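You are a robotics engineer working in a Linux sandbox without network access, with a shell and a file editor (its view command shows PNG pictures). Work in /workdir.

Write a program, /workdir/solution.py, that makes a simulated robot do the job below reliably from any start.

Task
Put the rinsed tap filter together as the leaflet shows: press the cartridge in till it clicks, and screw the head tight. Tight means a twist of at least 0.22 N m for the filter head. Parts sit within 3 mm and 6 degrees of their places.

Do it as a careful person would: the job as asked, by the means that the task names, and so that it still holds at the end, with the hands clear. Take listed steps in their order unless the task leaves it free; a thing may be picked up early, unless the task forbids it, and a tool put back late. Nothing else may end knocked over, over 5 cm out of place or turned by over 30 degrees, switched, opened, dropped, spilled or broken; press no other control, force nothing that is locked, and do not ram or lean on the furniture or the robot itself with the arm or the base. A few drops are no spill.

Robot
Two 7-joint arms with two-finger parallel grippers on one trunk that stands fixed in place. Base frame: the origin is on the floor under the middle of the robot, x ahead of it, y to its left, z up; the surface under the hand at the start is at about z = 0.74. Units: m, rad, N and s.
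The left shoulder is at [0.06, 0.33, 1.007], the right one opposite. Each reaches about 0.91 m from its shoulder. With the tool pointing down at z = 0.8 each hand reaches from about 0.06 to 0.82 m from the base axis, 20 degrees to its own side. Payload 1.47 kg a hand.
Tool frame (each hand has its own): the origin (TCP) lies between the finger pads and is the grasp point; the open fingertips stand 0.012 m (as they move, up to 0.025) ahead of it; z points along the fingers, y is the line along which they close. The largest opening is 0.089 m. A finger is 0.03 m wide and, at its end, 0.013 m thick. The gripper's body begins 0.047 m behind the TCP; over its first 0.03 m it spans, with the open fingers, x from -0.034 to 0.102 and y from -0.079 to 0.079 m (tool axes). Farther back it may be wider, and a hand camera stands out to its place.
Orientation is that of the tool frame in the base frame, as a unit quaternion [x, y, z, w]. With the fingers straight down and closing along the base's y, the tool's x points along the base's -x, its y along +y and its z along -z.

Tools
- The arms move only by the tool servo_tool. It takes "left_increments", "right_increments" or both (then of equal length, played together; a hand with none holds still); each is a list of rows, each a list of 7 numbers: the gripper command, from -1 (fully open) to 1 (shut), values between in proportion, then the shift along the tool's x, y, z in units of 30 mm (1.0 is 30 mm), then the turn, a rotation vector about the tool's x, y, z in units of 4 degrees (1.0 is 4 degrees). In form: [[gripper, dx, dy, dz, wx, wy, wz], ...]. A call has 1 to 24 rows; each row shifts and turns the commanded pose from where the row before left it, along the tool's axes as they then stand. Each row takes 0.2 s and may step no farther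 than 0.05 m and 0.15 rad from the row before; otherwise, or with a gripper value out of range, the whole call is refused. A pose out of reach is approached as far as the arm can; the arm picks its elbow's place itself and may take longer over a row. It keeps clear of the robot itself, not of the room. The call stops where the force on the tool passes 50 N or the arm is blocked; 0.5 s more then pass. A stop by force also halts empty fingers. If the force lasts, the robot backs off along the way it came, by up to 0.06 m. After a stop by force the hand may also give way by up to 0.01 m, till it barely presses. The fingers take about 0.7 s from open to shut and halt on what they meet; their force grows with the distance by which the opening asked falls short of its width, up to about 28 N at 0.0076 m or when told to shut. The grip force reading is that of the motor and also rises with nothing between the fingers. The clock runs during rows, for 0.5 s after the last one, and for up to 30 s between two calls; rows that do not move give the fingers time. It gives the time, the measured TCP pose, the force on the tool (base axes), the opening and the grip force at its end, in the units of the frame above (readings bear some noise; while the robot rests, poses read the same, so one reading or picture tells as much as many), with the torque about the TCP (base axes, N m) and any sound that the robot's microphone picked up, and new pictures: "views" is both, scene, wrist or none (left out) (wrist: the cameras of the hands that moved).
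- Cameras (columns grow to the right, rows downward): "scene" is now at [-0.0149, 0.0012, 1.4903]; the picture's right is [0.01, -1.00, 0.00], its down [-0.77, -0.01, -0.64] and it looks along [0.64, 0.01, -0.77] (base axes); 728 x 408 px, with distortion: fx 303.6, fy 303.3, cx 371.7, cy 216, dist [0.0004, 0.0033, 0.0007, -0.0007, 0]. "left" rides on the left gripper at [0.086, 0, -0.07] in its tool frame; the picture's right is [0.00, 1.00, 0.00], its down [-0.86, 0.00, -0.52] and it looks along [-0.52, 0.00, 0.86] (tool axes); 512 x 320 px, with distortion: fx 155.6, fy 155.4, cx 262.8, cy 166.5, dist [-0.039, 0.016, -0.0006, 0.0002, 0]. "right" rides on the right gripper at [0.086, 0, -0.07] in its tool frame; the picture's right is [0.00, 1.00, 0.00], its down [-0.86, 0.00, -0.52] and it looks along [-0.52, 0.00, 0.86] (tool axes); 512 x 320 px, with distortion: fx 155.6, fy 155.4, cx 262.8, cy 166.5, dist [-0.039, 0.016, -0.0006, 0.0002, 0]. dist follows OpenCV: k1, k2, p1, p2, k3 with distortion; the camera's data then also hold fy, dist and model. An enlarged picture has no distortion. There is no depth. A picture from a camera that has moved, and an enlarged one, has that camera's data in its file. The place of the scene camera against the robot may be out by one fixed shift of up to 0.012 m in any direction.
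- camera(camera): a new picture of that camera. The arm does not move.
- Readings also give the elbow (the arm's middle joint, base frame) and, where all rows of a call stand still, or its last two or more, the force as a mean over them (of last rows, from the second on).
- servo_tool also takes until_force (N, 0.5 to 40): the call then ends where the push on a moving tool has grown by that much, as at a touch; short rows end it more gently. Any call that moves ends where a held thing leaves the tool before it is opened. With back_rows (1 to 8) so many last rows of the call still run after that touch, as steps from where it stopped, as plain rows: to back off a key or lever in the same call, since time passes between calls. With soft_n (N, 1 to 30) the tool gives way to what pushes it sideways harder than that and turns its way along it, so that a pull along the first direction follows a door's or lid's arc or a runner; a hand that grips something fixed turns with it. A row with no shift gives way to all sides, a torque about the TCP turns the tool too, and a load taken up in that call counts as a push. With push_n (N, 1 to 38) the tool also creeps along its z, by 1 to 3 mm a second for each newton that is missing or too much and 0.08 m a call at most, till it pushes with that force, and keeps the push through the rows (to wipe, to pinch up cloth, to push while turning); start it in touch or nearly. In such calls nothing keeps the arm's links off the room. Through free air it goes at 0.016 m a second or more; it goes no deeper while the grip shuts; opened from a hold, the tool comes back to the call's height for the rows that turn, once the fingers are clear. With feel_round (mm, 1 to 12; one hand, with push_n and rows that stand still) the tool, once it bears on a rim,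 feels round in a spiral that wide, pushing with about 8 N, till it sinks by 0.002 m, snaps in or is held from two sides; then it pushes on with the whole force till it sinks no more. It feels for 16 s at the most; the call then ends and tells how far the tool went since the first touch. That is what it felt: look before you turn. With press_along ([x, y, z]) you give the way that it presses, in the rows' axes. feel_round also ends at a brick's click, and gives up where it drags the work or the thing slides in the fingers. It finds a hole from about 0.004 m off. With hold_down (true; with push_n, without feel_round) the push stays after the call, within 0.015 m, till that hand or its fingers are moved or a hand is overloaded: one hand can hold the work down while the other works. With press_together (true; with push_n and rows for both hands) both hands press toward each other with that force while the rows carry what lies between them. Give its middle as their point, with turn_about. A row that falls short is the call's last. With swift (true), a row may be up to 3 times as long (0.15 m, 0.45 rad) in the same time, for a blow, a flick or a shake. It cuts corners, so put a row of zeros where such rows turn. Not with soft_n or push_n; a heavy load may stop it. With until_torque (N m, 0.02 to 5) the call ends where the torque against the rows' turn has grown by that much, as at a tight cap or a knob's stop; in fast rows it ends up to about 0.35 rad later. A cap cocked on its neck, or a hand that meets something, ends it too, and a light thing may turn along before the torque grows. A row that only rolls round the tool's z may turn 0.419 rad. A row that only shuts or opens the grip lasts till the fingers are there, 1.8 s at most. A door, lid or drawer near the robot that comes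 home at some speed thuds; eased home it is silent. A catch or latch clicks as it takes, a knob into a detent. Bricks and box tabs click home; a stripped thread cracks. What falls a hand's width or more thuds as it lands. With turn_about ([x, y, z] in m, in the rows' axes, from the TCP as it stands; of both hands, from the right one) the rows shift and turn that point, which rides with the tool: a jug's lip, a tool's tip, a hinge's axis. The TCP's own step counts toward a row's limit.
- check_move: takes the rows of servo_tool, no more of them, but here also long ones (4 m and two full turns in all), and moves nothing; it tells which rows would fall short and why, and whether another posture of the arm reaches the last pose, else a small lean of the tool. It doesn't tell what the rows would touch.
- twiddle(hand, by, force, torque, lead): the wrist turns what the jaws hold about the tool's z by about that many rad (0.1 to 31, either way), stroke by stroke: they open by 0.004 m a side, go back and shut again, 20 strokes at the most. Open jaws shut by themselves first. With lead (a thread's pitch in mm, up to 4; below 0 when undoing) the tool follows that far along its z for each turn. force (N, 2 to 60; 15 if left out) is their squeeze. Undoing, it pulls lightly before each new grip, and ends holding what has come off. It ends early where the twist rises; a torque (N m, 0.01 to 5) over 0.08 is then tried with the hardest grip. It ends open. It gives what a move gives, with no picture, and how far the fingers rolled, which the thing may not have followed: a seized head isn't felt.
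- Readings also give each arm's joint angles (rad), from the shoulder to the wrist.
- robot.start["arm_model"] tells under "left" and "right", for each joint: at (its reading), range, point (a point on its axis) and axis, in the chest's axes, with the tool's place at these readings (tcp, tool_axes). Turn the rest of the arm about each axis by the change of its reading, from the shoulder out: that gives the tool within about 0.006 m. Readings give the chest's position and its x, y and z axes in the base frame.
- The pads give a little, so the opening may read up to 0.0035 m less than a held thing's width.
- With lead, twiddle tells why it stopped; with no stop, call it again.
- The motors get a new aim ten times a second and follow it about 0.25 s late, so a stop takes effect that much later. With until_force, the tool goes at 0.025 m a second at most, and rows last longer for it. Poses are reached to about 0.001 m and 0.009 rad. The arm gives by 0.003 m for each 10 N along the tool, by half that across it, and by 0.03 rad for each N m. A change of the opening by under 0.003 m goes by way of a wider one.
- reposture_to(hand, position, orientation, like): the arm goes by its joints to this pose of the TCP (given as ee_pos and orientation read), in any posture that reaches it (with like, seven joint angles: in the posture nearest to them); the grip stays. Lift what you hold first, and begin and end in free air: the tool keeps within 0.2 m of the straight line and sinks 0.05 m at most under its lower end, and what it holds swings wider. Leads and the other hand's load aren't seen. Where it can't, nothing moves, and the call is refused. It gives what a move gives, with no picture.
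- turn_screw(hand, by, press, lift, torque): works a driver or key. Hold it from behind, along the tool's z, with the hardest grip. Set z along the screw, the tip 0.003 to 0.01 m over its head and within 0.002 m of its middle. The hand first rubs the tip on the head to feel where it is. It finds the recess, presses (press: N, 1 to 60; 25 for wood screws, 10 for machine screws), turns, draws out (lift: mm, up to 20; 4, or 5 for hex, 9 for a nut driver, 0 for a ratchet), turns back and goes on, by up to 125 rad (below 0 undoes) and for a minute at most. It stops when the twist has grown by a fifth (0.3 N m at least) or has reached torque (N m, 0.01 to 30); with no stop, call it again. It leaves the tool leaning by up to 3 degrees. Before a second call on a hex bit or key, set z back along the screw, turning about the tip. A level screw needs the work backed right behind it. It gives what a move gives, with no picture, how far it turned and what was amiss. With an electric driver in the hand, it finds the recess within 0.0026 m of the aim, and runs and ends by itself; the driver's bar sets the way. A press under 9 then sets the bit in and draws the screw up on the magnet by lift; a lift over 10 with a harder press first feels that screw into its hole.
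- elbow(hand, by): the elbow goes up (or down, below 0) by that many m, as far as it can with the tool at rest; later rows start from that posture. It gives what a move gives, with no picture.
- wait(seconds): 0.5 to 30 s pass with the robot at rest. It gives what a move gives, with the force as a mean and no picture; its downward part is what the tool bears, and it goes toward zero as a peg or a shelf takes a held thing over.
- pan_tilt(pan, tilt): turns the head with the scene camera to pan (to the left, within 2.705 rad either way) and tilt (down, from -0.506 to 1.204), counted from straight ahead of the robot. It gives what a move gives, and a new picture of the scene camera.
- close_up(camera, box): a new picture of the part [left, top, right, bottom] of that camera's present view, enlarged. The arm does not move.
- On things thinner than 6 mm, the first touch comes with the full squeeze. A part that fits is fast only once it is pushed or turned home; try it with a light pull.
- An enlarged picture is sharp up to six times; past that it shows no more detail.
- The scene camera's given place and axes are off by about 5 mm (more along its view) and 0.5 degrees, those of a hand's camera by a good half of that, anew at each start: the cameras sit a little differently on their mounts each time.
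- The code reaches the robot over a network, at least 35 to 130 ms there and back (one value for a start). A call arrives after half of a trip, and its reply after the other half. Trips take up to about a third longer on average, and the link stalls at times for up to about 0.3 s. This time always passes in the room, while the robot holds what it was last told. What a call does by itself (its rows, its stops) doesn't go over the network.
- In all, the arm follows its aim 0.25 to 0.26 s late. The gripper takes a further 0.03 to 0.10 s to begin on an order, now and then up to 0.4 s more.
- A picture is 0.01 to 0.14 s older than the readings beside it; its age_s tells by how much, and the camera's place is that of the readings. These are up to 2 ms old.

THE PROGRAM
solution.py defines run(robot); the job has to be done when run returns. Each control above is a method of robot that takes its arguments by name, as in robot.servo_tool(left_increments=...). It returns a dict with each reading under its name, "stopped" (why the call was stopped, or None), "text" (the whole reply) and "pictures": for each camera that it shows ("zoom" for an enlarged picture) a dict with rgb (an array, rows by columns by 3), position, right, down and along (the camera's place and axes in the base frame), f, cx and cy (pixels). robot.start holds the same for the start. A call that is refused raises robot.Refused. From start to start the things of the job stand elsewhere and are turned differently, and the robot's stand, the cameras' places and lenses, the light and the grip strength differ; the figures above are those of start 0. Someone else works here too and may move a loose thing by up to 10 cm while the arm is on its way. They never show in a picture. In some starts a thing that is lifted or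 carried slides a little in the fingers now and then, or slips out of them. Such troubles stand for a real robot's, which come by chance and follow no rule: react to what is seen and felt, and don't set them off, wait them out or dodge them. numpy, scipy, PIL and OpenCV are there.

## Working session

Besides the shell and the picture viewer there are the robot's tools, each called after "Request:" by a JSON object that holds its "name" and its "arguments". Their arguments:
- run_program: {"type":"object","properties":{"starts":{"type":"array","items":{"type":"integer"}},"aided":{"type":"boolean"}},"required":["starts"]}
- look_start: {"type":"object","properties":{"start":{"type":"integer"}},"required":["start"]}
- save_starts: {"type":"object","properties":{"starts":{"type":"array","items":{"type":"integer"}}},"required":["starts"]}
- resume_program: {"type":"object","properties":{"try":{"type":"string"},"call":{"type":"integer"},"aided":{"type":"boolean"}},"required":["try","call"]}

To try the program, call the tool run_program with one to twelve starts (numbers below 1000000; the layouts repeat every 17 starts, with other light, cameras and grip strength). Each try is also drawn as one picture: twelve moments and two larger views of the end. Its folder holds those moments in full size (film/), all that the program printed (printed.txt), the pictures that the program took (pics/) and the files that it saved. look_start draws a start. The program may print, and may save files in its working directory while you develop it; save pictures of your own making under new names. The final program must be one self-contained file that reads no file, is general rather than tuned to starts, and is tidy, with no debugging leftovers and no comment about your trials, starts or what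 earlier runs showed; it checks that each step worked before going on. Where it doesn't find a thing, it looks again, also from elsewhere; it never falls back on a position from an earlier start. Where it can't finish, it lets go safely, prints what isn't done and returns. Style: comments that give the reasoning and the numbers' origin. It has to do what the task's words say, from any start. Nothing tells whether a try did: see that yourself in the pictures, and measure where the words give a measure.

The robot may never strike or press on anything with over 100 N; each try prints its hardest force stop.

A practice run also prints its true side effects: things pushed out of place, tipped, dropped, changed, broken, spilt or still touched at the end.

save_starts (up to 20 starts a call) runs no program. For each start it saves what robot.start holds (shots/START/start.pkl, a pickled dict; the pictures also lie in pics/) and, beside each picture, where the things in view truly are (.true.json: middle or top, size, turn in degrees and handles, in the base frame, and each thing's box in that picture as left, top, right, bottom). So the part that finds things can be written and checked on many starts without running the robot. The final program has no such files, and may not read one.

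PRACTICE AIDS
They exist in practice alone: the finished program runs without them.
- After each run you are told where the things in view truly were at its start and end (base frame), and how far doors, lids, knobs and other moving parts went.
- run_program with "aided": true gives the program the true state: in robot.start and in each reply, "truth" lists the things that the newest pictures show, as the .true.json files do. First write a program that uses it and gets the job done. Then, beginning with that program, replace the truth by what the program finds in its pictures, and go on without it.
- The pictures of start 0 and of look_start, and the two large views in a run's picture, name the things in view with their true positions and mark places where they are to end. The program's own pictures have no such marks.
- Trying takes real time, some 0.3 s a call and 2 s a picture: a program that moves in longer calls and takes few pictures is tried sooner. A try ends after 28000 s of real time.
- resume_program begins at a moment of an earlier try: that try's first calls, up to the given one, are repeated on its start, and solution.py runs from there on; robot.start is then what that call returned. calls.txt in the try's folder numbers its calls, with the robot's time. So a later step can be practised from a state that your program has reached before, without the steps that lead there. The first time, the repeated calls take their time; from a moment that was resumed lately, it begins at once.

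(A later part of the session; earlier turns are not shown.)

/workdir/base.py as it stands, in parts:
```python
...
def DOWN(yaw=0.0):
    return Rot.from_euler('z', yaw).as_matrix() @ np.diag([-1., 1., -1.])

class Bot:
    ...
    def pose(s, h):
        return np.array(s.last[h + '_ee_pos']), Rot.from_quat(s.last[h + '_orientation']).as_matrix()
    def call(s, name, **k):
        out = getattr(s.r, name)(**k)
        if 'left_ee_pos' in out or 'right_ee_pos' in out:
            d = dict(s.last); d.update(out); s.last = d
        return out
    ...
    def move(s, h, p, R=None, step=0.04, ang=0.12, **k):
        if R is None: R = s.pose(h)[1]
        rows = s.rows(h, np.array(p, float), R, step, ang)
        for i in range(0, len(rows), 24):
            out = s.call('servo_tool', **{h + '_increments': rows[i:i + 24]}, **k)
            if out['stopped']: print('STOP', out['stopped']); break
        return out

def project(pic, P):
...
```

Request:
{"name": "run_program", "arguments": {"starts": [0], "aided": true}}

```text
start 0: the program ran to its end; ended at 5 s after 13 calls; force stops 0; side effects: none; picture: runs/002_start0/film.png
truly, at the start (base frame, m): mesh sleeve middle [0.702, -0.074, 0.759], turned -92.0 degrees; sealing ring middle [0.51, -0.18, 0.76], turned -90.0 degrees; filter cartridge middle [0.526, 0.173, 0.755], turned -1.0 degrees; filter head middle [0.642, -0.208, 0.778], turned 6.0 degrees; filter bowl middle [0.555, -0.06, 0.782], turned -90.0 degrees; steel plate middle [0.555, -0.06, 0.751], turned -90.0 degrees
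truly, at the end (base frame, m): mesh sleeve middle [0.702, -0.074, 0.759], turned -92.0 degrees; sealing ring middle [0.51, -0.18, 0.76], turned -90.0 degrees; filter cartridge middle [0.526, 0.173, 0.755], turned -1.0 degrees; filter head middle [0.642, -0.208, 0.778], turned 6.0 degrees
{'mesh sleeve': {'name': 'mesh sleeve', 'centre': [0.702, -0.074, 0.759], 'size': [0.039, 0.039, 0.072], 'yaw': -92.0, 'tilt': 90, 'foot_top_z': [0.736, 0.782]}, 'sealing ring': {'name': 'sealing ring', 'centre': [0.51, -0.18, 0.76], 'size': [0.057, 0.057, 0.004], 'yaw': -90.0, 'tilt': 0, 'foot_top_z': [0.758, 0.762]}, 'filter cartridge': {'name': 'filter cartridge', 'centre': [0.526, 0.173, 0.755], 'size': [0.03, 0.03, 0.083], 'yaw': -1.0, 'tilt': 90, 'foot_top_z': [0.736, 0.774]}, 'filter head': {'name': 'filter head', 'centre': [0.642, -0.208, 0.778], 'size': [0.057, 0.057, 0.056], 'yaw': 6.0, 'tilt': 0, 'foot_top_z': [0.75, 0.806]}, 'filter bowl': {'name': 'filter bowl', 'centre': [0.555, -0.06, 0.782], 'size': [0.054, 0.062, 0.064], 'yaw': -90.0, 'tilt': 0, 'foot_top_z': [0.75, 0.814]}, 'steel plate': {'name': 'steel plate', 'centre': [0.555, -0.06, 0.751], 'size': [0.36, 0.22, 0.022], 'yaw': -90.0, 'tilt': 0, 'foot_top_z': [0.74, 0.762]}}
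time: 3.8
left_ee_pos: [0.3494, 0.3501, 1.0501]
left_orientation: [0.0, 1.0, 0.0, 0.0]
left_force: [-0.1, 0.0, -0.3]
left_moment: [0.01, 0.03, 0.03]
left_opening: 0.089
left_grip_force: 0.1
left_joint angles: [0.639, -0.77, -0.487, 2.358, -0.333, 1.496, -2.84]
left_elbow: [-0.0625, 0.4491, 1.2505]
right_ee_pos: [0.3494, -0.4011, 1.05]
right_orientation: [0.0, 1.0, 0.002, -0.001]
right_force: [-0.3, -0.1, 0.8]
right_moment: [-0.02, 0.01, 0.01]
right_opening: 0.0889
right_grip_force: 0.0
right_joint angles: [0.82, -0.908, -0.684, 2.318, -0.518, 1.6, -2.805]
right_elbow: [-0.0565, -0.5043, 1.2192]
right joints allow a turn about the tool's z of: [6.283, -1.222]
chest position: [0.0001, -0.0001, 1.0069]
chest axes: [[1.0, -0.0001, -0.0001], [0.0001, 1.0, 0.0], [0.0001, 0.0, 1.0]]
head pan, tilt: [0.014, 0.873]
taken
3.88 times; it has an f, cx and cy of its own
{'position': array([-1.4900e-02,  1.2000e-03,  1.4903e+00]), 'right': array([ 1.340e-02, -9.999e-01,  1.000e-04]), 'down': array([-0.7654, -0.0103, -0.6434]), 'along': array([ 0.6434,  0.0086, -0.7655]), 'f': 1179.1, 'cx': 224.4, 'cy': 509.8, 'age_s': 0.038} (409, 728, 3)
mesh sleeve (409, 728, 3) 2817.0
sealing ring (409, 728, 3) 2817.0
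filter cartridge (409, 728, 3) 2817.0
filter head (409, 728, 3) 2817.0
filter bowl (409, 728, 3) 2817.0
```

```bash
cd /workdir; ls runs/002_start0 runs/002_start0/pics; cat runs/002_start0/calls.txt; cat > mont.py <<'EOF'
import sys, cv2, numpy as np
def mont(files, out, cols=2, scale=1.0, label=True):
    ims=[cv2.imread(f) if isinstance(f,str) else f for f in files]
    ims=[cv2.resize(i,None,fx=scale,fy=scale,interpolation=cv2.INTER_CUBIC if scale>1 else cv2.INTER_AREA) for i in ims]
    H=max(i.shape[0] for i in ims); W=max(i.shape[1] for i in ims)
    rows=(len(ims)+cols-1)//cols
    M=np.zeros((rows*H,cols*W,3),np.uint8)
    for k,i in enumerate(ims):
        i=i.copy()
        if label and isinstance(files[k],str): cv2.putText(i,files[k].split('/')[-1][:-4],(3,12),0,0.4,(0,255,255),1)
        M[k//cols*H:k//cols*H+i.shape[0],k%cols*W:k%cols*W+i.shape[1]]=i
    cv2.imwrite(out,M)
if __name__=='__main__':
    mont(sys.argv[4:],sys.argv[1],int(sys.argv[2]),float(sys.argv[3]))
EOF
python3 mont.py pics/a.png 2 1 $(ls runs/002_start0/pics/*zoom*.png | head -5); python3 mont.py pics/b.png 2 1 $(ls runs/002_start0/pics/*zoom*.png | tail -5)
```

```text
runs/002_start0:
calls.txt
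film
film.png
pics
printed.txt
solution.py

runs/002_start0/pics:
000_left.json
000_left.png
000_right.json
000_right.png
000_scene.json
000_scene.png
003_scene.json
003_scene.png
004_zoom.json
004_zoom.png
005_zoom.json
005_zoom.png
006_zoom.json
006_zoom.png
007_zoom.json
007_zoom.png
008_zoom.json
008_zoom.png
009_zoom.json
009_zoom.png
010_zoom.json
010_zoom.png
011_zoom.json
011_zoom.png
012_zoom.json
012_zoom.png
013_zoom.json
013_zoom.png
1 2.0 s servo_tool
2 3.8 s servo_tool
3 3.9 s camera
4 4.0 s close_up
5 4.1 s close_up
6 4.2 s close_up
7 4.3 s close_up
8 4.4 s close_up
9 4.5 s close_up
10 4.6 s close_up
11 4.7 s close_up
12 4.8 s close_up
13 4.9 s close_up
```

View /workdir/pics/a.png

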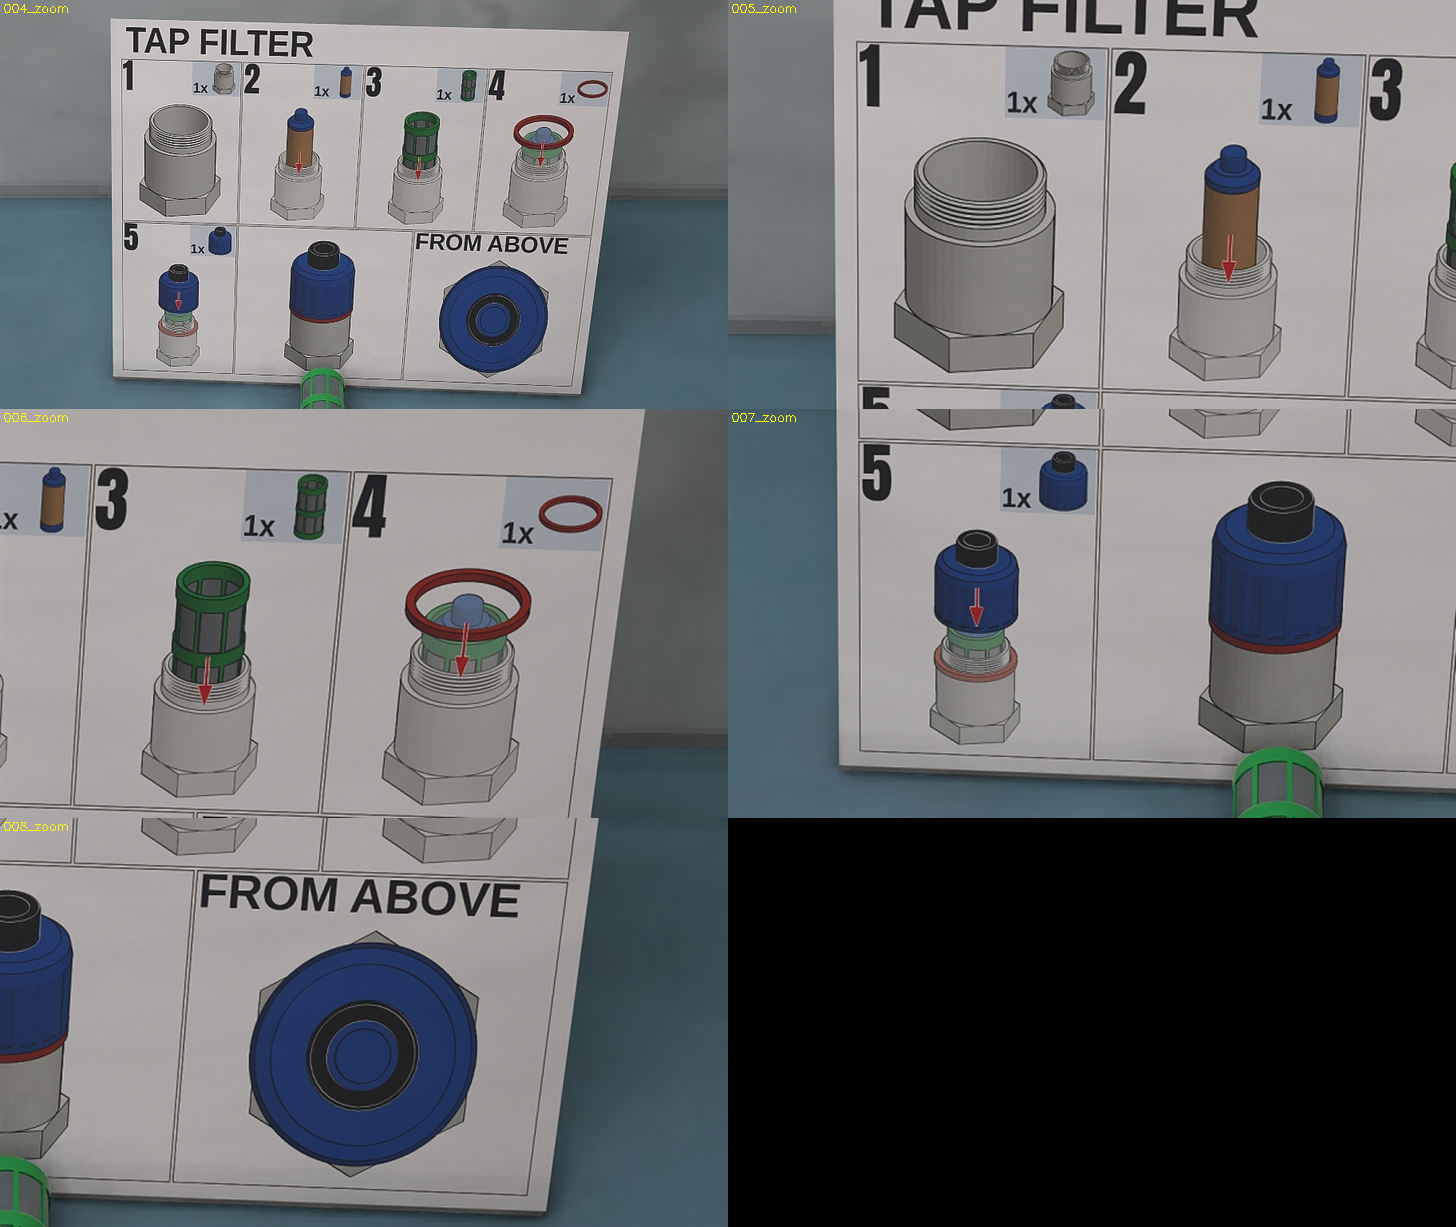

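View /workdir/pics/b.png

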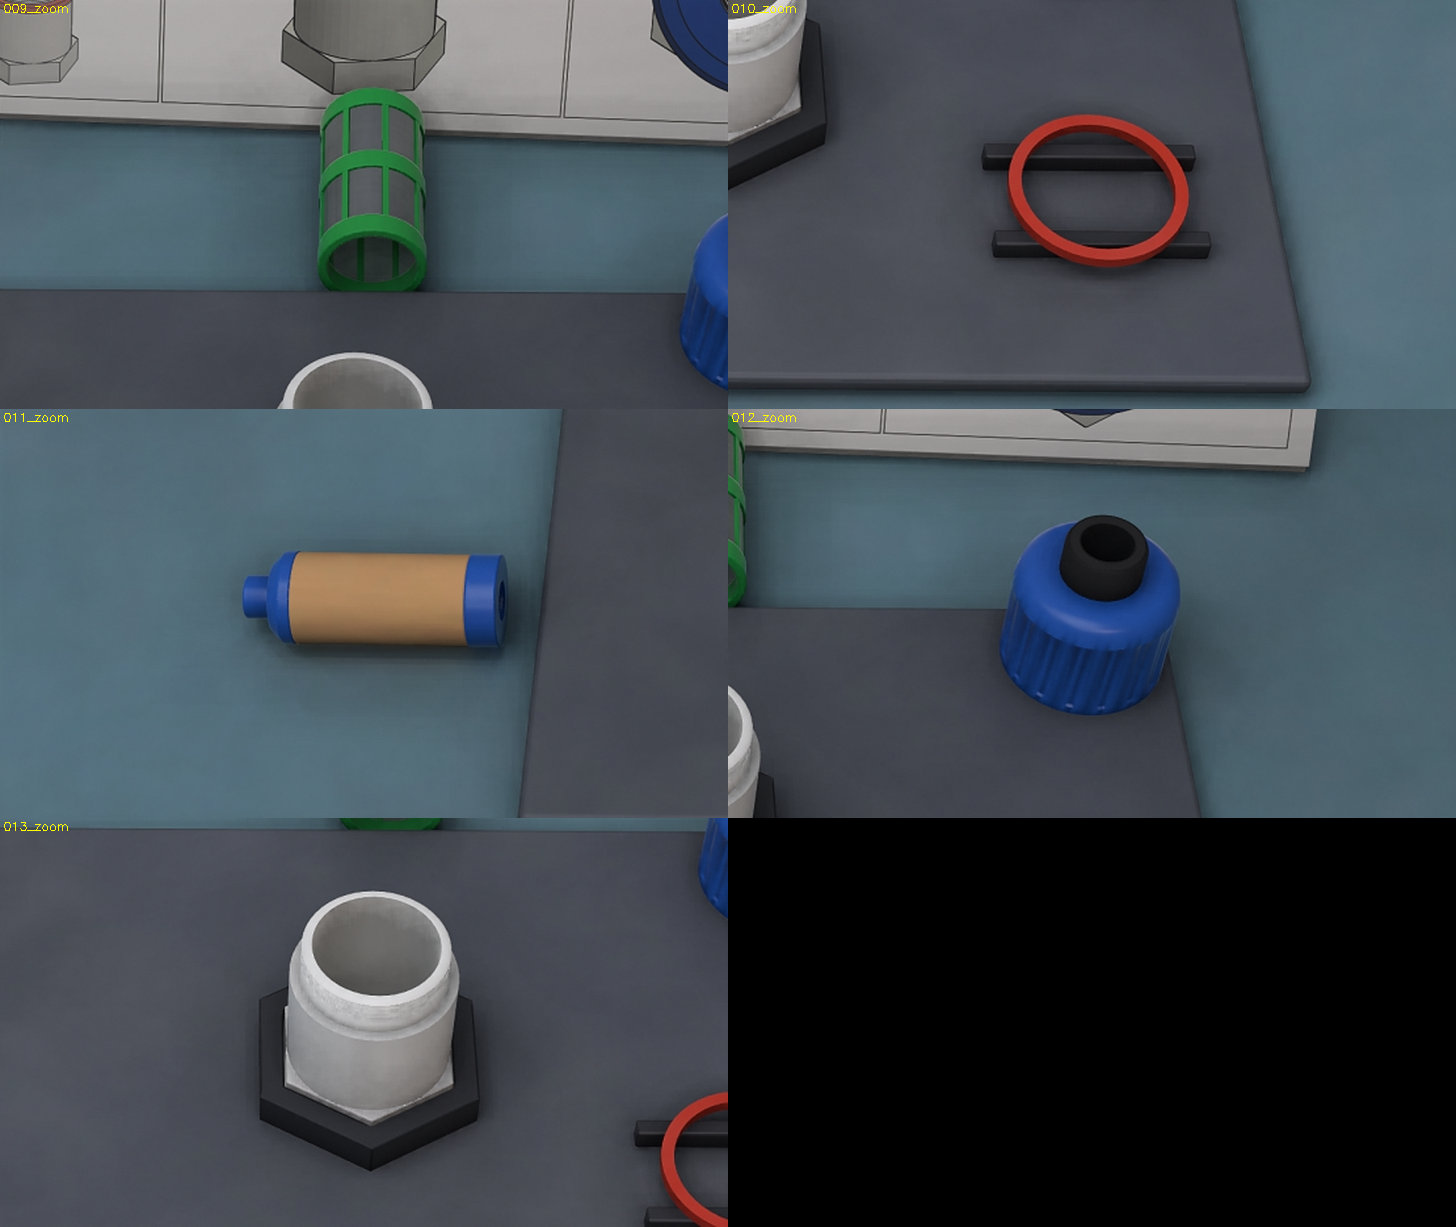

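```bash
cd /workdir; cat >> base.py <<'EOF'

CAM_P = np.array([0.086, 0, -0.07])
CAM_A = np.array([-0.517, 0, 0.856])
def zoom_at(b, cam, pic, P, half):
    u, v = project(pic, P)
    H, W = pic['rgb'].shape[:2]
    hh = half * H / W
    u = np.clip(u, half, W - half); v = np.clip(v, hh, H - hh)
    return b.call('close_up', camera=cam, box=[int(u - half), int(v - hh), int(u + half), int(v + hh)])['pictures']['zoom']
def look(b, h, P, R, dist, half=60, along=CAM_A):
    P = np.array(P, float)
    b.move(h, P - R @ (CAM_P + dist * np.array(along)), R)
    pic = b.call('camera', camera=h)['pictures'][h]
    return zoom_at(b, h, pic, P, half)
def tiltR(yaw, tilt):
    return DOWN(yaw) @ Rot.from_euler('y', tilt).as_matrix()
EOF
cat > probe2.py <<'EOF'
def run(robot):
    b = Bot(robot)
    T = robot.start['truth']
    b.move('left', [0.35, 0.35, 1.05])
    r = np.radians
    bowl = np.array(T['filter bowl']['centre'])
    look(b, 'right', bowl + [0,0,.01], DOWN(0), 0.22, 60)
    look(b, 'right', bowl + [0,0,.01], DOWN(0), 0.24, 50, along=[0, 0, 1])
    b.call('camera', camera='scene')
    look(b, 'right', T['sealing ring']['centre'], DOWN(0), 0.20, 60, along=[0, 0, 1])
    b.move('right', b.pose('right')[0] + [0, 0, 0.05])
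    look(b, 'right', T['filter head']['centre'], DOWN(0), 0.22, 60)
    look(b, 'right', T['mesh sleeve']['centre'], DOWN(0), 0.24, 50)
    b.move('right', [0.4, -0.35, 1.0])
    look(b, 'left', T['filter cartridge']['centre'], DOWN(0), 0.18, 60, along=[0, 0, 1])
    look(b, 'left', T['filter cartridge']['centre'], DOWN(r(90)), 0.2, 60, along=[-0.8, 0, 0.6])
    print(b.last['text'])
    for g in (-1, -0.5, 0, 0.5, 1):
        b.grip['left'] = g
        o = b.call('servo_tool', left_increments=[[g, 0, 0, 0, 0, 0, 0]] * 2, views='wrist')
        print(g, o['left_opening'], o['left_grip_force'], o['time'])
EOF
cat base.py probe2.py > solution.py
```

```text
(no output)
```

Request:
{"name": "run_program", "arguments": {"starts": [0], "aided": true}}

```text
start 0: the program crashed; ended at 2 s after 1 calls; force stops 0; side effects: none; picture: runs/003_start0/film.png
truly, at the start (base frame, m): mesh sleeve middle [0.702, -0.074, 0.759], turned -92.0 degrees; sealing ring middle [0.51, -0.18, 0.76], turned -90.0 degrees; filter cartridge middle [0.526, 0.173, 0.755], turned -1.0 degrees; filter head middle [0.642, -0.208, 0.778], turned 6.0 degrees; filter bowl middle [0.555, -0.06, 0.782], turned -90.0 degrees; steel plate middle [0.555, -0.06, 0.751], turned -90.0 degrees
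truly, at the end (base frame, m): mesh sleeve middle [0.702, -0.074, 0.759], turned -92.0 degrees; sealing ring middle [0.51, -0.18, 0.76], turned -90.0 degrees; filter cartridge middle [0.526, 0.173, 0.755], turned -1.0 degrees; filter head middle [0.642, -0.208, 0.778], turned 6.0 degrees; filter bowl middle [0.555, -0.06, 0.782], turned -90.0 degrees; steel plate middle [0.555, -0.06, 0.751], turned -90.0 degrees
Traceback (most recent call last):
  File "solution.py", line 63, in run
    bowl = np.array(T['filter bowl']['centre'])
                    ~^^^^^^^^^^^^^^^
TypeError: list indices must be integers or slices, not str
```

```bash
cd /workdir; sed -i "s/T = robot.start\['truth'\]/T = {t['name']: t for t in robot.start['truth']}/" probe2.py; cat base.py probe2.py > solution.py
```

```text
(no output)
```

Request:
{"name": "run_program", "arguments": {"starts": [0], "aided": true}}

```text
start 0: the program ran to its end; ended at 29 s after 30 calls; force stops 0; side effects: none; picture: runs/004_start0/film.png
truly, at the start (base frame, m): mesh sleeve middle [0.702, -0.074, 0.759], turned -92.0 degrees; sealing ring middle [0.51, -0.18, 0.76], turned -90.0 degrees; filter cartridge middle [0.526, 0.173, 0.755], turned -1.0 degrees; filter head middle [0.642, -0.208, 0.778], turned 6.0 degrees; filter bowl middle [0.555, -0.06, 0.782], turned -90.0 degrees; steel plate middle [0.555, -0.06, 0.751], turned -90.0 degrees
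truly, at the end (base frame, m): mesh sleeve middle [0.702, -0.074, 0.759], turned -92.0 degrees; sealing ring middle [0.51, -0.18, 0.76], turned -90.0 degrees; filter cartridge middle [0.526, 0.173, 0.755], turned -1.0 degrees; filter head middle [0.642, -0.208, 0.778], turned 6.0 degrees; filter bowl middle [0.555, -0.06, 0.782], turned -90.0 degrees; steel plate middle [0.555, -0.06, 0.751], turned -90.0 degrees; tap filter leaflet middle [0.846, -0.102, 0.873], turned -93.0 degrees
time: 22.6
left_ee_pos: [0.5262, 0.0989, 0.8013]
left_orientation: [0.708, -0.706, -0.002, -0.002]
left_force: [-0.2, -0.6, 0.4]
left_moment: [0.02, -0.03, -0.01]
left_opening: 0.089
left_grip_force: 0.0
left_joint angles: [1.176, 0.539, -0.766, 2.007, 0.513, 0.799, -1.459]
left_elbow: [0.164, 0.173, 1.2383]
right_ee_pos: [0.4015, -0.3503, 0.998]
right_orientation: [-0.001, 1.0, -0.002, 0.001]
right_force: [-1.2, -0.3, 0.2]
right_moment: [0.04, -0.02, -0.02]
right_opening: 0.0889
right_grip_force: 0.1
right_joint angles: [0.564, -0.536, -0.52, 2.379, -0.274, 1.248, -2.948]
right_elbow: [-0.0218, -0.4101, 1.2851]
left joints allow a turn about the tool's z of: [1.92, -4.887]
chest position: [-0.0, -0.0001, 1.0069]
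chest axes: [[1.0, 0.0, 0.0], [0.0, 1.0, 0.0], [0.0, 0.0, 1.0]]
head pan, tilt: [0.014, 0.873]
-1 0.089 0.1 23.8
-0.5 0.0666 0.1 24.9
0 0.0448 0.1 26.3
0.5 0.0218 0.0 27.7
1 0.0 22.4 29.1
```

```bash
cd /workdir; ls runs/004_start0/pics | grep png | tr '\n' ' '; python3 mont.py pics/a.png 2 1.4 $(ls runs/004_start0/pics/*zoom*.png); python3 mont.py pics/b.png 3 1 $(ls runs/004_start0/pics/*{left,right}.png | grep -v 000_)
```

```text
000_left.png 000_right.png 000_scene.png 003_right.png 004_zoom.png 007_right.png 008_zoom.png 009_scene.png 011_right.png 012_zoom.png 015_right.png 016_zoom.png 019_right.png 020_zoom.png 024_left.png 025_zoom.png 027_left.png 028_zoom.png 029_left.png 031_left.png 032_left.png 033_left.png 034_left.png 
```

View /workdir/pics/a.png

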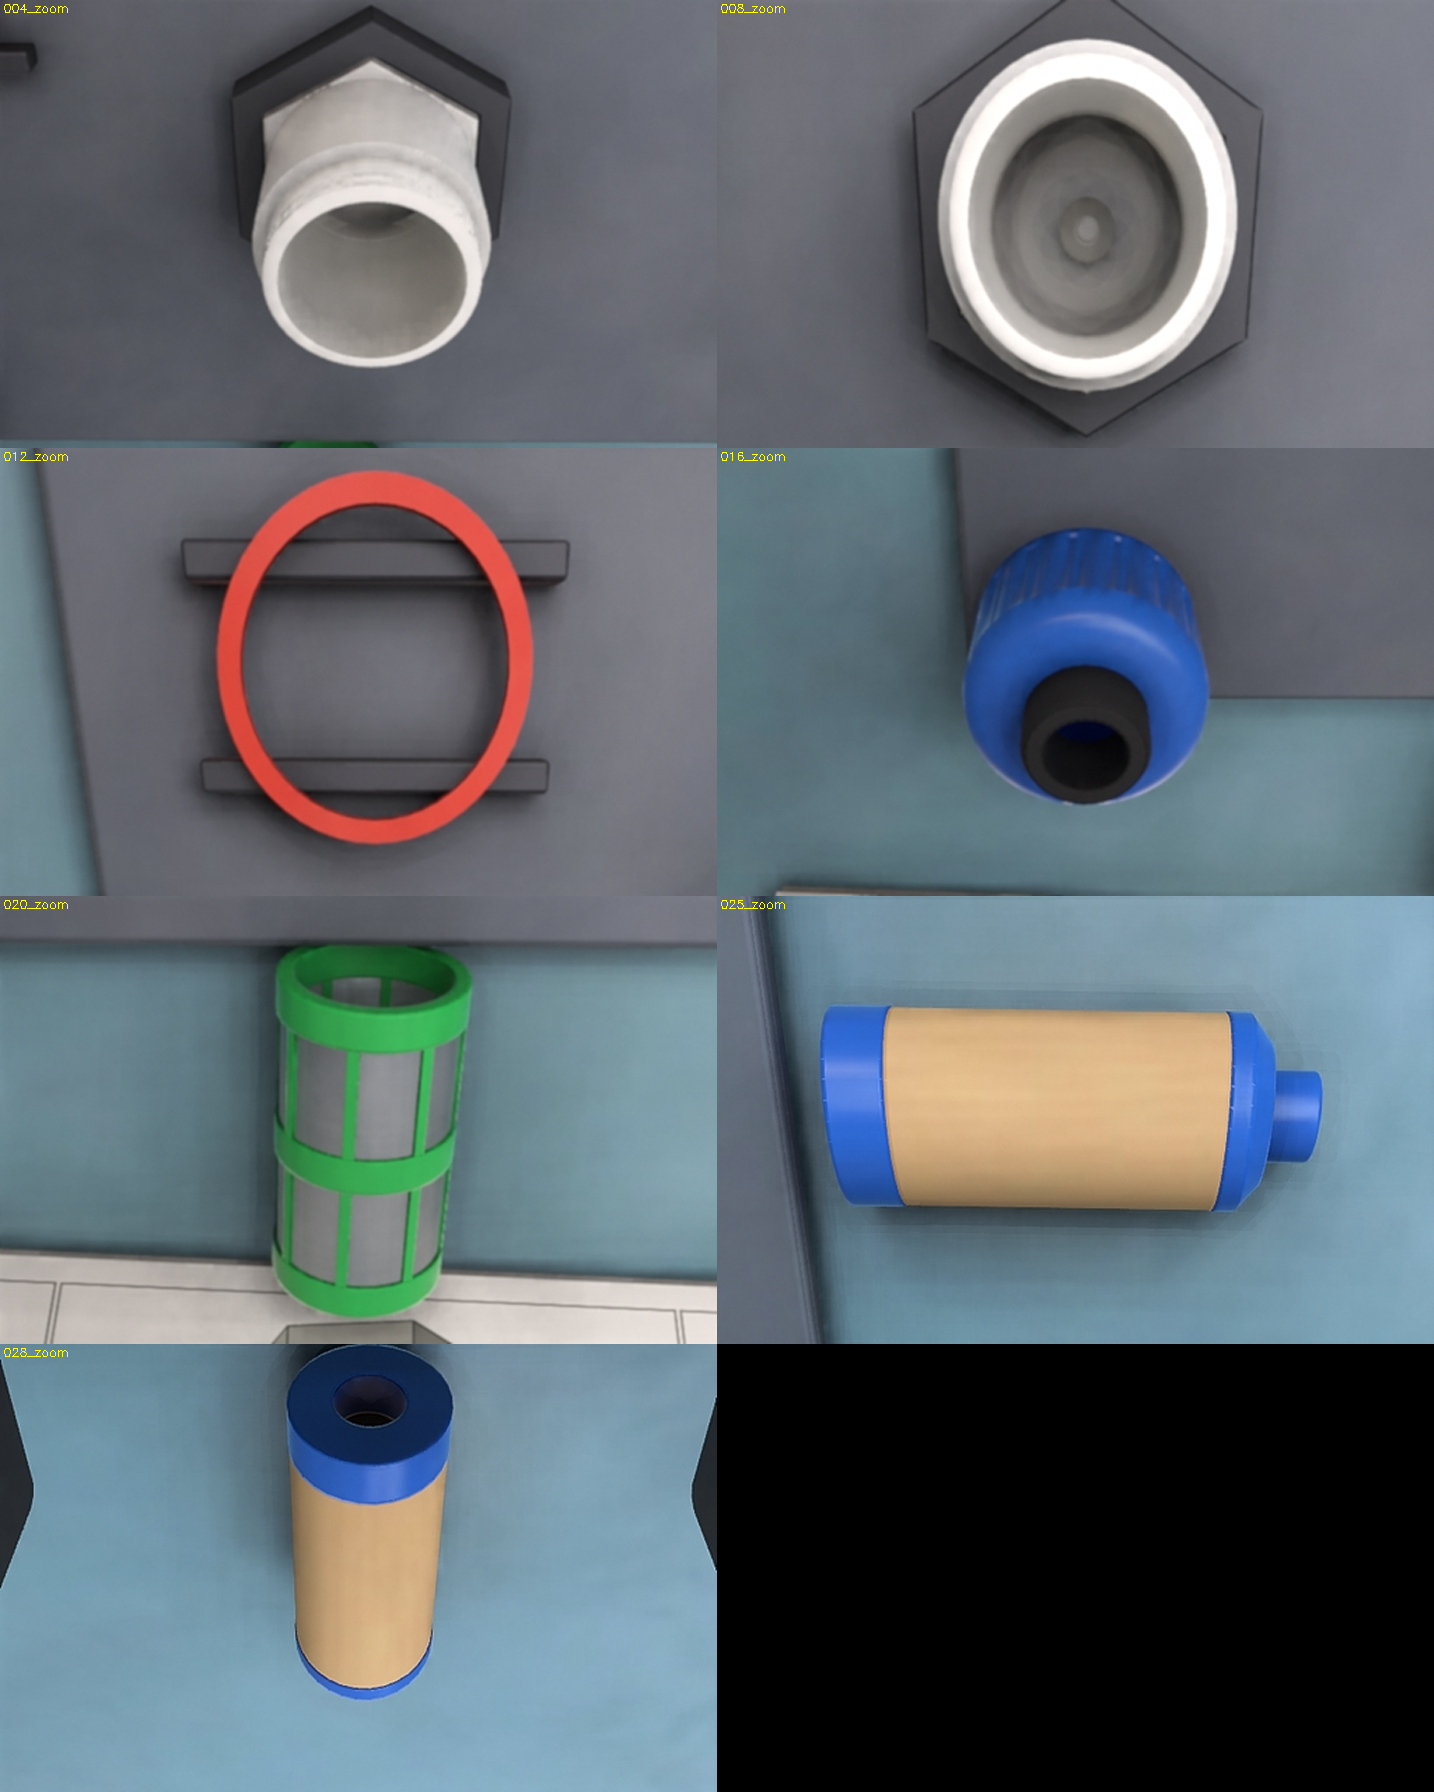

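View /workdir/pics/b.png

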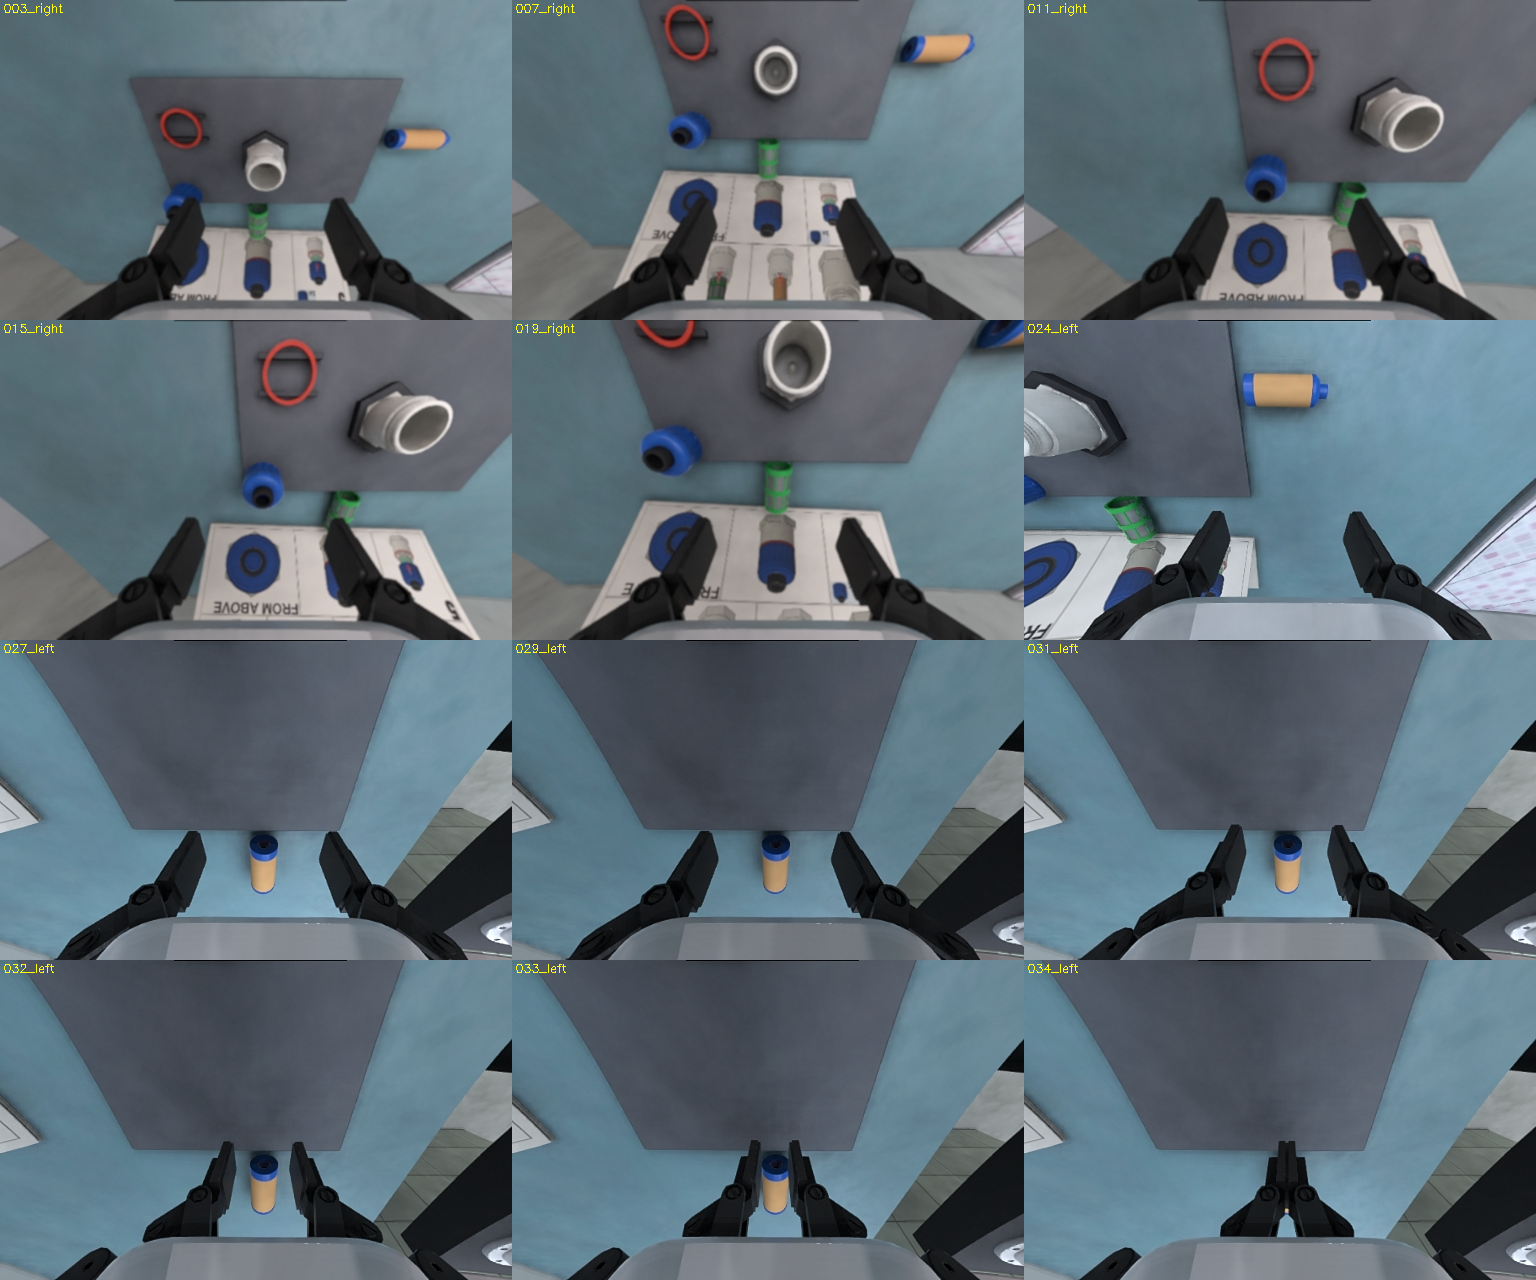

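```bash
cd /workdir; cat >> base.py <<'EOF'
def grip(b, h, opening, n=1, **k):
    g = float(np.clip(1 - 2 * opening / 0.089, -1, 1)); b.grip[h] = g
    return b.call('servo_tool', **{h + '_increments': [[g, 0, 0, 0, 0, 0, 0]] * n}, **k)
def brief(b, h, tag, o=None):
    L = b.last
    extra = ''
    if o is not None:
        keys = ('time', 'left_', 'right_', 'chest', 'head pan', 'left joints', 'right joints')
        extra = ' | '.join(l for l in o['text'].split('\n') if not l.startswith(keys))
        extra += ' stopped=' + str(o['stopped'])
    print(tag, L['time'], L[h + '_ee_pos'], L[h + '_orientation'], 'F', L[h + '_force'], 'M', L[h + '_moment'], L[h + '_opening'], L[h + '_grip_force'], extra)
def truth(b, name=None):
    o = b.call('camera', camera='scene')
    T = {t['name']: t for t in o['truth']}
    if name: print('   TRUE', T.get(name))
    return T
EOF
cat > probe3.py <<'EOF'
def run(robot):
    b = Bot(robot)
    T = {t['name']: t for t in robot.start['truth']}
    h = 'right'; D = DOWN(0)
    b.move('left', [0.35, 0.35, 1.05])
    # fingertip reach
    b.move(h, [0.50, -0.29, 0.85], D)
    for op in (0.089, 0.075, 0.057, 0.039, 0.03, 0.0):
        grip(b, h, op)
        b.move(h, [0.50, -0.29, 0.772], D)
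        o = b.move(h, [0.50, -0.29, 0.745], D, step=0.002, until_force=2)
        brief(b, h, f'touch {op}', o)
        b.move(h, [0.50, -0.29, 0.775], D)
    grip(b, h, 0.06)
    b.move(h, [0.50, -0.29, 0.95], D)
    bowl = np.array(T['filter bowl']['centre']); c = np.array(T['filter cartridge']['centre'])
    b.move(h, [c[0], c[1], 0.93], D)
    b.move(h, [c[0], c[1], 0.75 + 0.062 + 0.024], D)
    brief(b, h, 'at')
    o = grip(b, h, 0, views='both'); brief(b, h, 'grip', o)
    b.move(h, [c[0], c[1], 0.92], D, views='both'); truth(b, 'filter cartridge')
    b.move(h, [bowl[0], bowl[1], 0.92], D, views='both'); brief(b, h, 'over'); truth(b, 'filter cartridge')
    o = b.move(h, [bowl[0], bowl[1], 0.87], D, step=0.005, until_force=3); brief(b, h, 'down', o)
    for z in np.arange(0.868, 0.832, -0.002):
        o = b.move(h, [bowl[0], bowl[1], z], D); brief(b, h, f'z {z:.3f}', o)
        if abs(b.last[h + '_force'][2]) > 30: break
    truth(b, 'filter cartridge')
    grip(b, h, 0.05); truth(b, 'filter cartridge')
    b.move(h, [bowl[0], bowl[1], 0.92], D, views='both'); print(truth(b, 'filter cartridge'))
EOF
cat base.py probe3.py > solution.py
```

```text
(no output)
```

Request:
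{"name": "run_program", "arguments": {"starts": [7], "aided": true}}

```text
start 7: the program ran to its end; ended at 61 s after 60 calls; force stops 1, the hardest at 50 N; side effects: none; picture: runs/005_start7/film.png
truly, at the start (base frame, m): mesh sleeve middle [0.42, -0.106, 0.776], turned -42.0 degrees; sealing ring middle [0.51, -0.18, 0.76], turned -90.0 degrees; filter cartridge middle [0.651, -0.057, 0.791], turned 34.0 degrees; filter head middle [0.488, 0.044, 0.778], turned 68.0 degrees; filter bowl middle [0.555, -0.06, 0.782], turned -90.0 degrees; steel plate middle [0.555, -0.06, 0.751], turned -90.0 degrees
truly, at the end (base frame, m): mesh sleeve middle [0.42, -0.106, 0.776], turned -42.0 degrees; sealing ring middle [0.51, -0.18, 0.76], turned -90.0 degrees; filter cartridge middle [0.555, -0.06, 0.798], turned 33.0 degrees; filter head middle [0.488, 0.044, 0.778], turned 68.0 degrees; filter bowl middle [0.555, -0.06, 0.782], turned -90.0 degrees; steel plate middle [0.555, -0.06, 0.751], turned -90.0 degrees; tap filter leaflet middle [0.854, -0.008, 0.873], turned -107.0 degrees
 at 50 N (the readings are from after the stop); the commanded pose is now the measured one
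z 0.836 56.6 [0.5559, -0.0596, 0.839] [-0.003, 1.0, 0.0, 0.0] F [0.3, -0.9, 1.0] M [-0.04, 0.0, 0.02] 0.0297 27.9 stops so far: 1, the hardest at 50 N | stopped in row 1 (right hand): the force on the tool passed its limit at 50 N (the readings are from after the stop); the commanded pose is now the measured one stopped=stopped in row 1 (right hand): the force on the tool passed its limit at 50 N (the readings are from after the stop); the commanded pose is now the measured one
z 0.834 57.4 [0.5559, -0.0594, 0.839] [-0.003, 1.0, 0.0, 0.001] F [-3.0, -2.6, 9.8] M [-0.1, 0.17, 0.04] 0.0297 28.3 stops so far: 1, the hardest at 50 N stopped=None
z 0.832 58.1 [0.556, -0.0592, 0.8389] [0.001, 1.0, -0.001, 0.002] F [-3.2, -5.0, 19.7] M [-0.22, 0.23, 0.07] 0.0297 28.1 stops so far: 1, the hardest at 50 N stopped=None
   TRUE {'name': 'filter cartridge', 'centre': [0.555, -0.06, 0.798], 'size': [0.03, 0.03, 0.083], 'yaw': 33.0, 'tilt': 1, 'foot_top_z': [0.756, 0.839]}
   TRUE {'name': 'filter cartridge', 'centre': [0.555, -0.06, 0.798], 'size': [0.03, 0.03, 0.083], 'yaw': 33.0, 'tilt': 1, 'foot_top_z': [0.756, 0.839]}
   TRUE {'name': 'filter cartridge', 'centre': [0.555, -0.06, 0.798], 'size': [0.03, 0.03, 0.083], 'yaw': 33.0, 'tilt': 1, 'foot_top_z': [0.756, 0.839]}
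{'mesh sleeve': {'name': 'mesh sleeve', 'centre': [0.42, -0.106, 0.776], 'size': [0.039, 0.039, 0.072], 'yaw': -42.0, 'tilt': 0, 'foot_top_z': [0.74, 0.812]}, 'sealing ring': {'name': 'sealing ring', 'centre': [0.51, -0.18, 0.76], 'size': [0.057, 0.057, 0.004], 'yaw': -90.0, 'tilt': 0, 'foot_top_z': [0.758, 0.762]}, 'filter cartridge': {'name': 'filter cartridge', 'centre': [0.555, -0.06, 0.798], 'size': [0.03, 0.03, 0.083], 'yaw': 33.0, 'tilt': 1, 'foot_top_z': [0.756, 0.839]}, 'filter head': {'name': 'filter head', 'centre': [0.488, 0.044, 0.778], 'size': [0.057, 0.057, 0.056], 'yaw': 68.0, 'tilt': 0, 'foot_top_z': [0.75, 0.806]}, 'filter bowl': {'name': 'filter bowl', 'centre': [0.555, -0.06, 0.782], 'size': [0.054, 0.062, 0.064], 'yaw': -90.0, 'tilt': 0, 'foot_top_z': [0.75, 0.814]}, 'steel plate': {'name': 'steel plate', 'centre': [0.555, -0.06, 0.751], 'size': [0.36, 0.22, 0.022], 'yaw': -90.0, 'tilt': 0, 'foot_top_z': [0.74, 0.762]}, 'tap filter leaflet': {'name': 'tap filter leaflet', 'centre': [0.854, -0.008, 0.873], 'size': [0.42, 0.193, 0.265], 'yaw': -107.0, 'tilt': 0, 'foot_top_z': [0.74, 1.005]}}
```

```bash
cd /workdir; cut -c1-330 runs/005_start7/printed.txt | head -32; cat runs/005_start7/calls.txt | tail -32 | tr '\n' ';'
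```

```text
STOP stopped in row 8 (right hand): the force on the tool changed by as much as was asked; the commanded pose now lies on the row's line, as far along as the tool got
touch 0.089 7.6 [0.4982, -0.2889, 0.7621] [0.0, 1.0, 0.001, 0.0] F [-0.4, 0.3, -0.5] M [-0.01, 0.0, 0.01] 0.0887 0.0 stopped in row 8 (right hand): the force on the tool changed by as much as was asked; the commanded pose now lies on the row's line, as far along as the tool got stopped=stopped in row 8 (right hand): the force on
STOP stopped in row 6 (right hand): the force on the tool changed by as much as was asked; the commanded pose now lies on the row's line, as far along as the tool got
touch 0.075 11.7 [0.5001, -0.2894, 0.7649] [0.0, 1.0, 0.0, 0.0] F [-0.7, -0.1, 0.0] M [-0.02, 0.03, -0.02] 0.0748 0.2 stopped in row 6 (right hand): the force on the tool changed by as much as was asked; the commanded pose now lies on the row's line, as far along as the tool got stopped=stopped in row 6 (right hand): the force o
STOP stopped in row 7 (right hand): the force on the tool changed by as much as was asked; the commanded pose now lies on the row's line, as far along as the tool got
touch 0.057 16.1 [0.4998, -0.2886, 0.7616] [0.0, 1.0, 0.0, 0.0] F [-0.3, 0.5, -0.1] M [0.03, 0.03, -0.03] 0.0572 0.0 stopped in row 7 (right hand): the force on the tool changed by as much as was asked; the commanded pose now lies on the row's line, as far along as the tool got stopped=stopped in row 7 (right hand): the force on
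STOP stopped in row 6 (right hand): the force on the tool changed by as much as was asked; the commanded pose now lies on the row's line, as far along as the tool got
touch 0.039 20.3 [0.5001, -0.2897, 0.7644] [-0.003, 1.0, 0.002, 0.0] F [0.2, -0.2, 0.0] M [0.0, -0.06, 0.0] 0.0385 0.0 stopped in row 6 (right hand): the force on the tool changed by as much as was asked; the commanded pose now lies on the row's line, as far along as the tool got stopped=stopped in row 6 (right hand): the force 
STOP stopped in row 5 (right hand): the force on the tool changed by as much as was asked; the commanded pose now lies on the row's line, as far along as the tool got
touch 0.03 24.4 [0.4988, -0.2899, 0.765] [0.001, 1.0, -0.001, 0.0] F [-0.4, 0.6, 0.4] M [0.01, 0.01, -0.02] 0.0301 0.1 stopped in row 5 (right hand): the force on the tool changed by as much as was asked; the commanded pose now lies on the row's line, as far along as the tool got stopped=stopped in row 5 (right hand): the force 
STOP stopped in row 6 (right hand): the force on the tool changed by as much as was asked; the commanded pose now lies on the row's line, as far along as the tool got
touch 0.0 28.6 [0.5011, -0.2888, 0.7642] [0.0, 1.0, -0.001, 0.0] F [-0.3, -0.8, -0.1] M [0.01, 0.01, 0.0] 0.0 23.1 stopped in row 6 (right hand): the force on the tool changed by as much as was asked; the commanded pose now lies on the row's line, as far along as the tool got stopped=stopped in row 6 (right hand): the force on t
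at 35.5 [0.6516, -0.057, 0.836] [-0.003, 1.0, -0.002, 0.002] F [-0.1, -0.5, -0.6] M [0.02, 0.03, 0.0] 0.0602 0.0 
grip 36.6 [0.6522, -0.0566, 0.8373] [-0.003, 1.0, -0.001, 0.003] F [0.5, 0.1, -0.2] M [0.02, -0.01, 0.01] 0.03 28.4  stopped=None
   TRUE {'name': 'filter cartridge', 'centre': [0.65, -0.058, 0.873], 'size': [0.03, 0.03, 0.083], 'yaw': 33.0, 'tilt': 1, 'foot_top_z': [0.831, 0.914]}
over 39.8 [0.5543, -0.0596, 0.9216] [-0.002, 1.0, 0.0, -0.001] F [-0.8, -0.4, -0.6] M [0.04, 0.02, 0.0] 0.03 27.8 
   TRUE {'name': 'filter cartridge', 'centre': [0.553, -0.06, 0.876], 'size': [0.03, 0.03, 0.083], 'yaw': 34.0, 'tilt': 1, 'foot_top_z': [0.834, 0.918]}
down 43.4 [0.5558, -0.0589, 0.87] [-0.002, 1.0, 0.001, -0.001] F [0.2, 0.1, -0.4] M [-0.01, 0.0, -0.01] 0.03 28.1  stopped=None
z 0.868 44.2 [0.5548, -0.0608, 0.8668] [0.003, 1.0, 0.0, -0.001] F [-0.6, -0.2, -0.5] M [0.0, -0.01, 0.01] 0.03 27.8  stopped=None
z 0.866 45.0 [0.555, -0.0597, 0.8662] [-0.001, 1.0, 0.0, 0.003] F [0.2, -0.1, -0.9] M [0.0, 0.02, 0.02] 0.03 28.1  stopped=None
z 0.864 45.9 [0.5554, -0.059, 0.8637] [0.0, 1.0, 0.001, -0.002] F [0.0, -0.2, -0.5] M [-0.02, -0.02, 0.0] 0.03 27.6  stopped=None
z 0.862 46.6 [0.5537, -0.0604, 0.862] [0.0, 1.0, 0.0, 0.002] F [-0.5, -0.4, 0.2] M [0.03, -0.01, -0.01] 0.03 28.1  stopped=None
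z 0.860 47.4 [0.5561, -0.0604, 0.8604] [0.0, 1.0, 0.001, -0.002] F [-0.6, 0.3, -1.0] M [0.01, 0.0, -0.01] 0.03 27.7  stopped=None
z 0.858 48.1 [0.5542, -0.0593, 0.8579] [0.0, 1.0, 0.0, 0.002] F [0.7, -0.3, 0.1] M [0.0, -0.05, 0.02] 0.03 27.8  stopped=None
z 0.856 48.9 [0.5561, -0.0591, 0.8562] [0.0, 1.0, 0.0, -0.002] F [0.5, -0.5, -0.7] M [0.03, -0.01, 0.0] 0.03 27.8  stopped=None
z 0.854 49.6 [0.5544, -0.0605, 0.8542] [-0.001, 1.0, 0.0, 0.003] F [-0.2, 1.5, 0.6] M [-0.01, 0.0, 0.01] 0.03 28.1  stopped=None
z 0.852 50.4 [0.5556, -0.059, 0.8521] [0.004, 1.0, 0.0, -0.003] F [0.1, 0.1, 0.6] M [0.01, -0.01, -0.03] 0.03 28.2  stopped=None
z 0.850 51.1 [0.5544, -0.0606, 0.8505] [-0.001, 1.0, -0.001, 0.003] F [0.1, -0.6, -1.1] M [-0.04, -0.02, -0.01] 0.03 27.7  stopped=None
z 0.848 51.9 [0.5552, -0.0603, 0.8491] [-0.001, 1.0, 0.0, 0.0] F [0.2, 0.1, 0.7] M [0.03, -0.03, 0.02] 0.03 28.1  stopped=None
z 0.846 52.6 [0.555, -0.0597, 0.8479] [-0.001, 1.0, -0.001, 0.001] F [1.0, -1.3, 5.3] M [-0.08, -0.08, 0.01] 0.03 28.0  stopped=None
z 0.844 53.3 [0.5549, -0.06, 0.8461] [-0.001, 1.0, -0.001, 0.001] F [-0.7, -0.8, 8.4] M [-0.13, -0.03, -0.01] 0.03 27.8  stopped=None
z 0.842 54.1 [0.5553, -0.0602, 0.843] [0.003, 1.0, 0.0, -0.001] F [0.6, -1.6, 10.0] M [-0.12, 0.0, 0.01] 0.03 27.6 heard: snap stopped=None
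29 34.2 s servo_tool;30 35.5 s servo_tool;31 36.6 s servo_tool;32 37.8 s servo_tool;33 37.9 s camera;34 39.8 s servo_tool;35 39.9 s camera;36 43.4 s servo_tool;37 44.2 s servo_tool;38 45.0 s servo_tool;39 45.9 s servo_tool;40 46.6 s servo_tool;41 47.4 s servo_tool;42 48.1 s servo_tool;43 48.9 s servo_tool;44 49.6 s servo_tool;45 50.4 s servo_tool;46 51.1 s servo_tool;47 51.9 s servo_tool;48 52.6 s servo_tool;49 53.3 s servo_tool;50 54.1 s servo_tool;51 54.8 s servo_tool;52 55.6 s servo_tool;53 56.6 s servo_tool;54 57.4 s servo_tool;55 58.1 s servo_tool;56 58.2 s camera;57 59.6 s servo_tool;58 59.6 s camera;59 60.8 s servo_tool;60 60.9 s camera;
```

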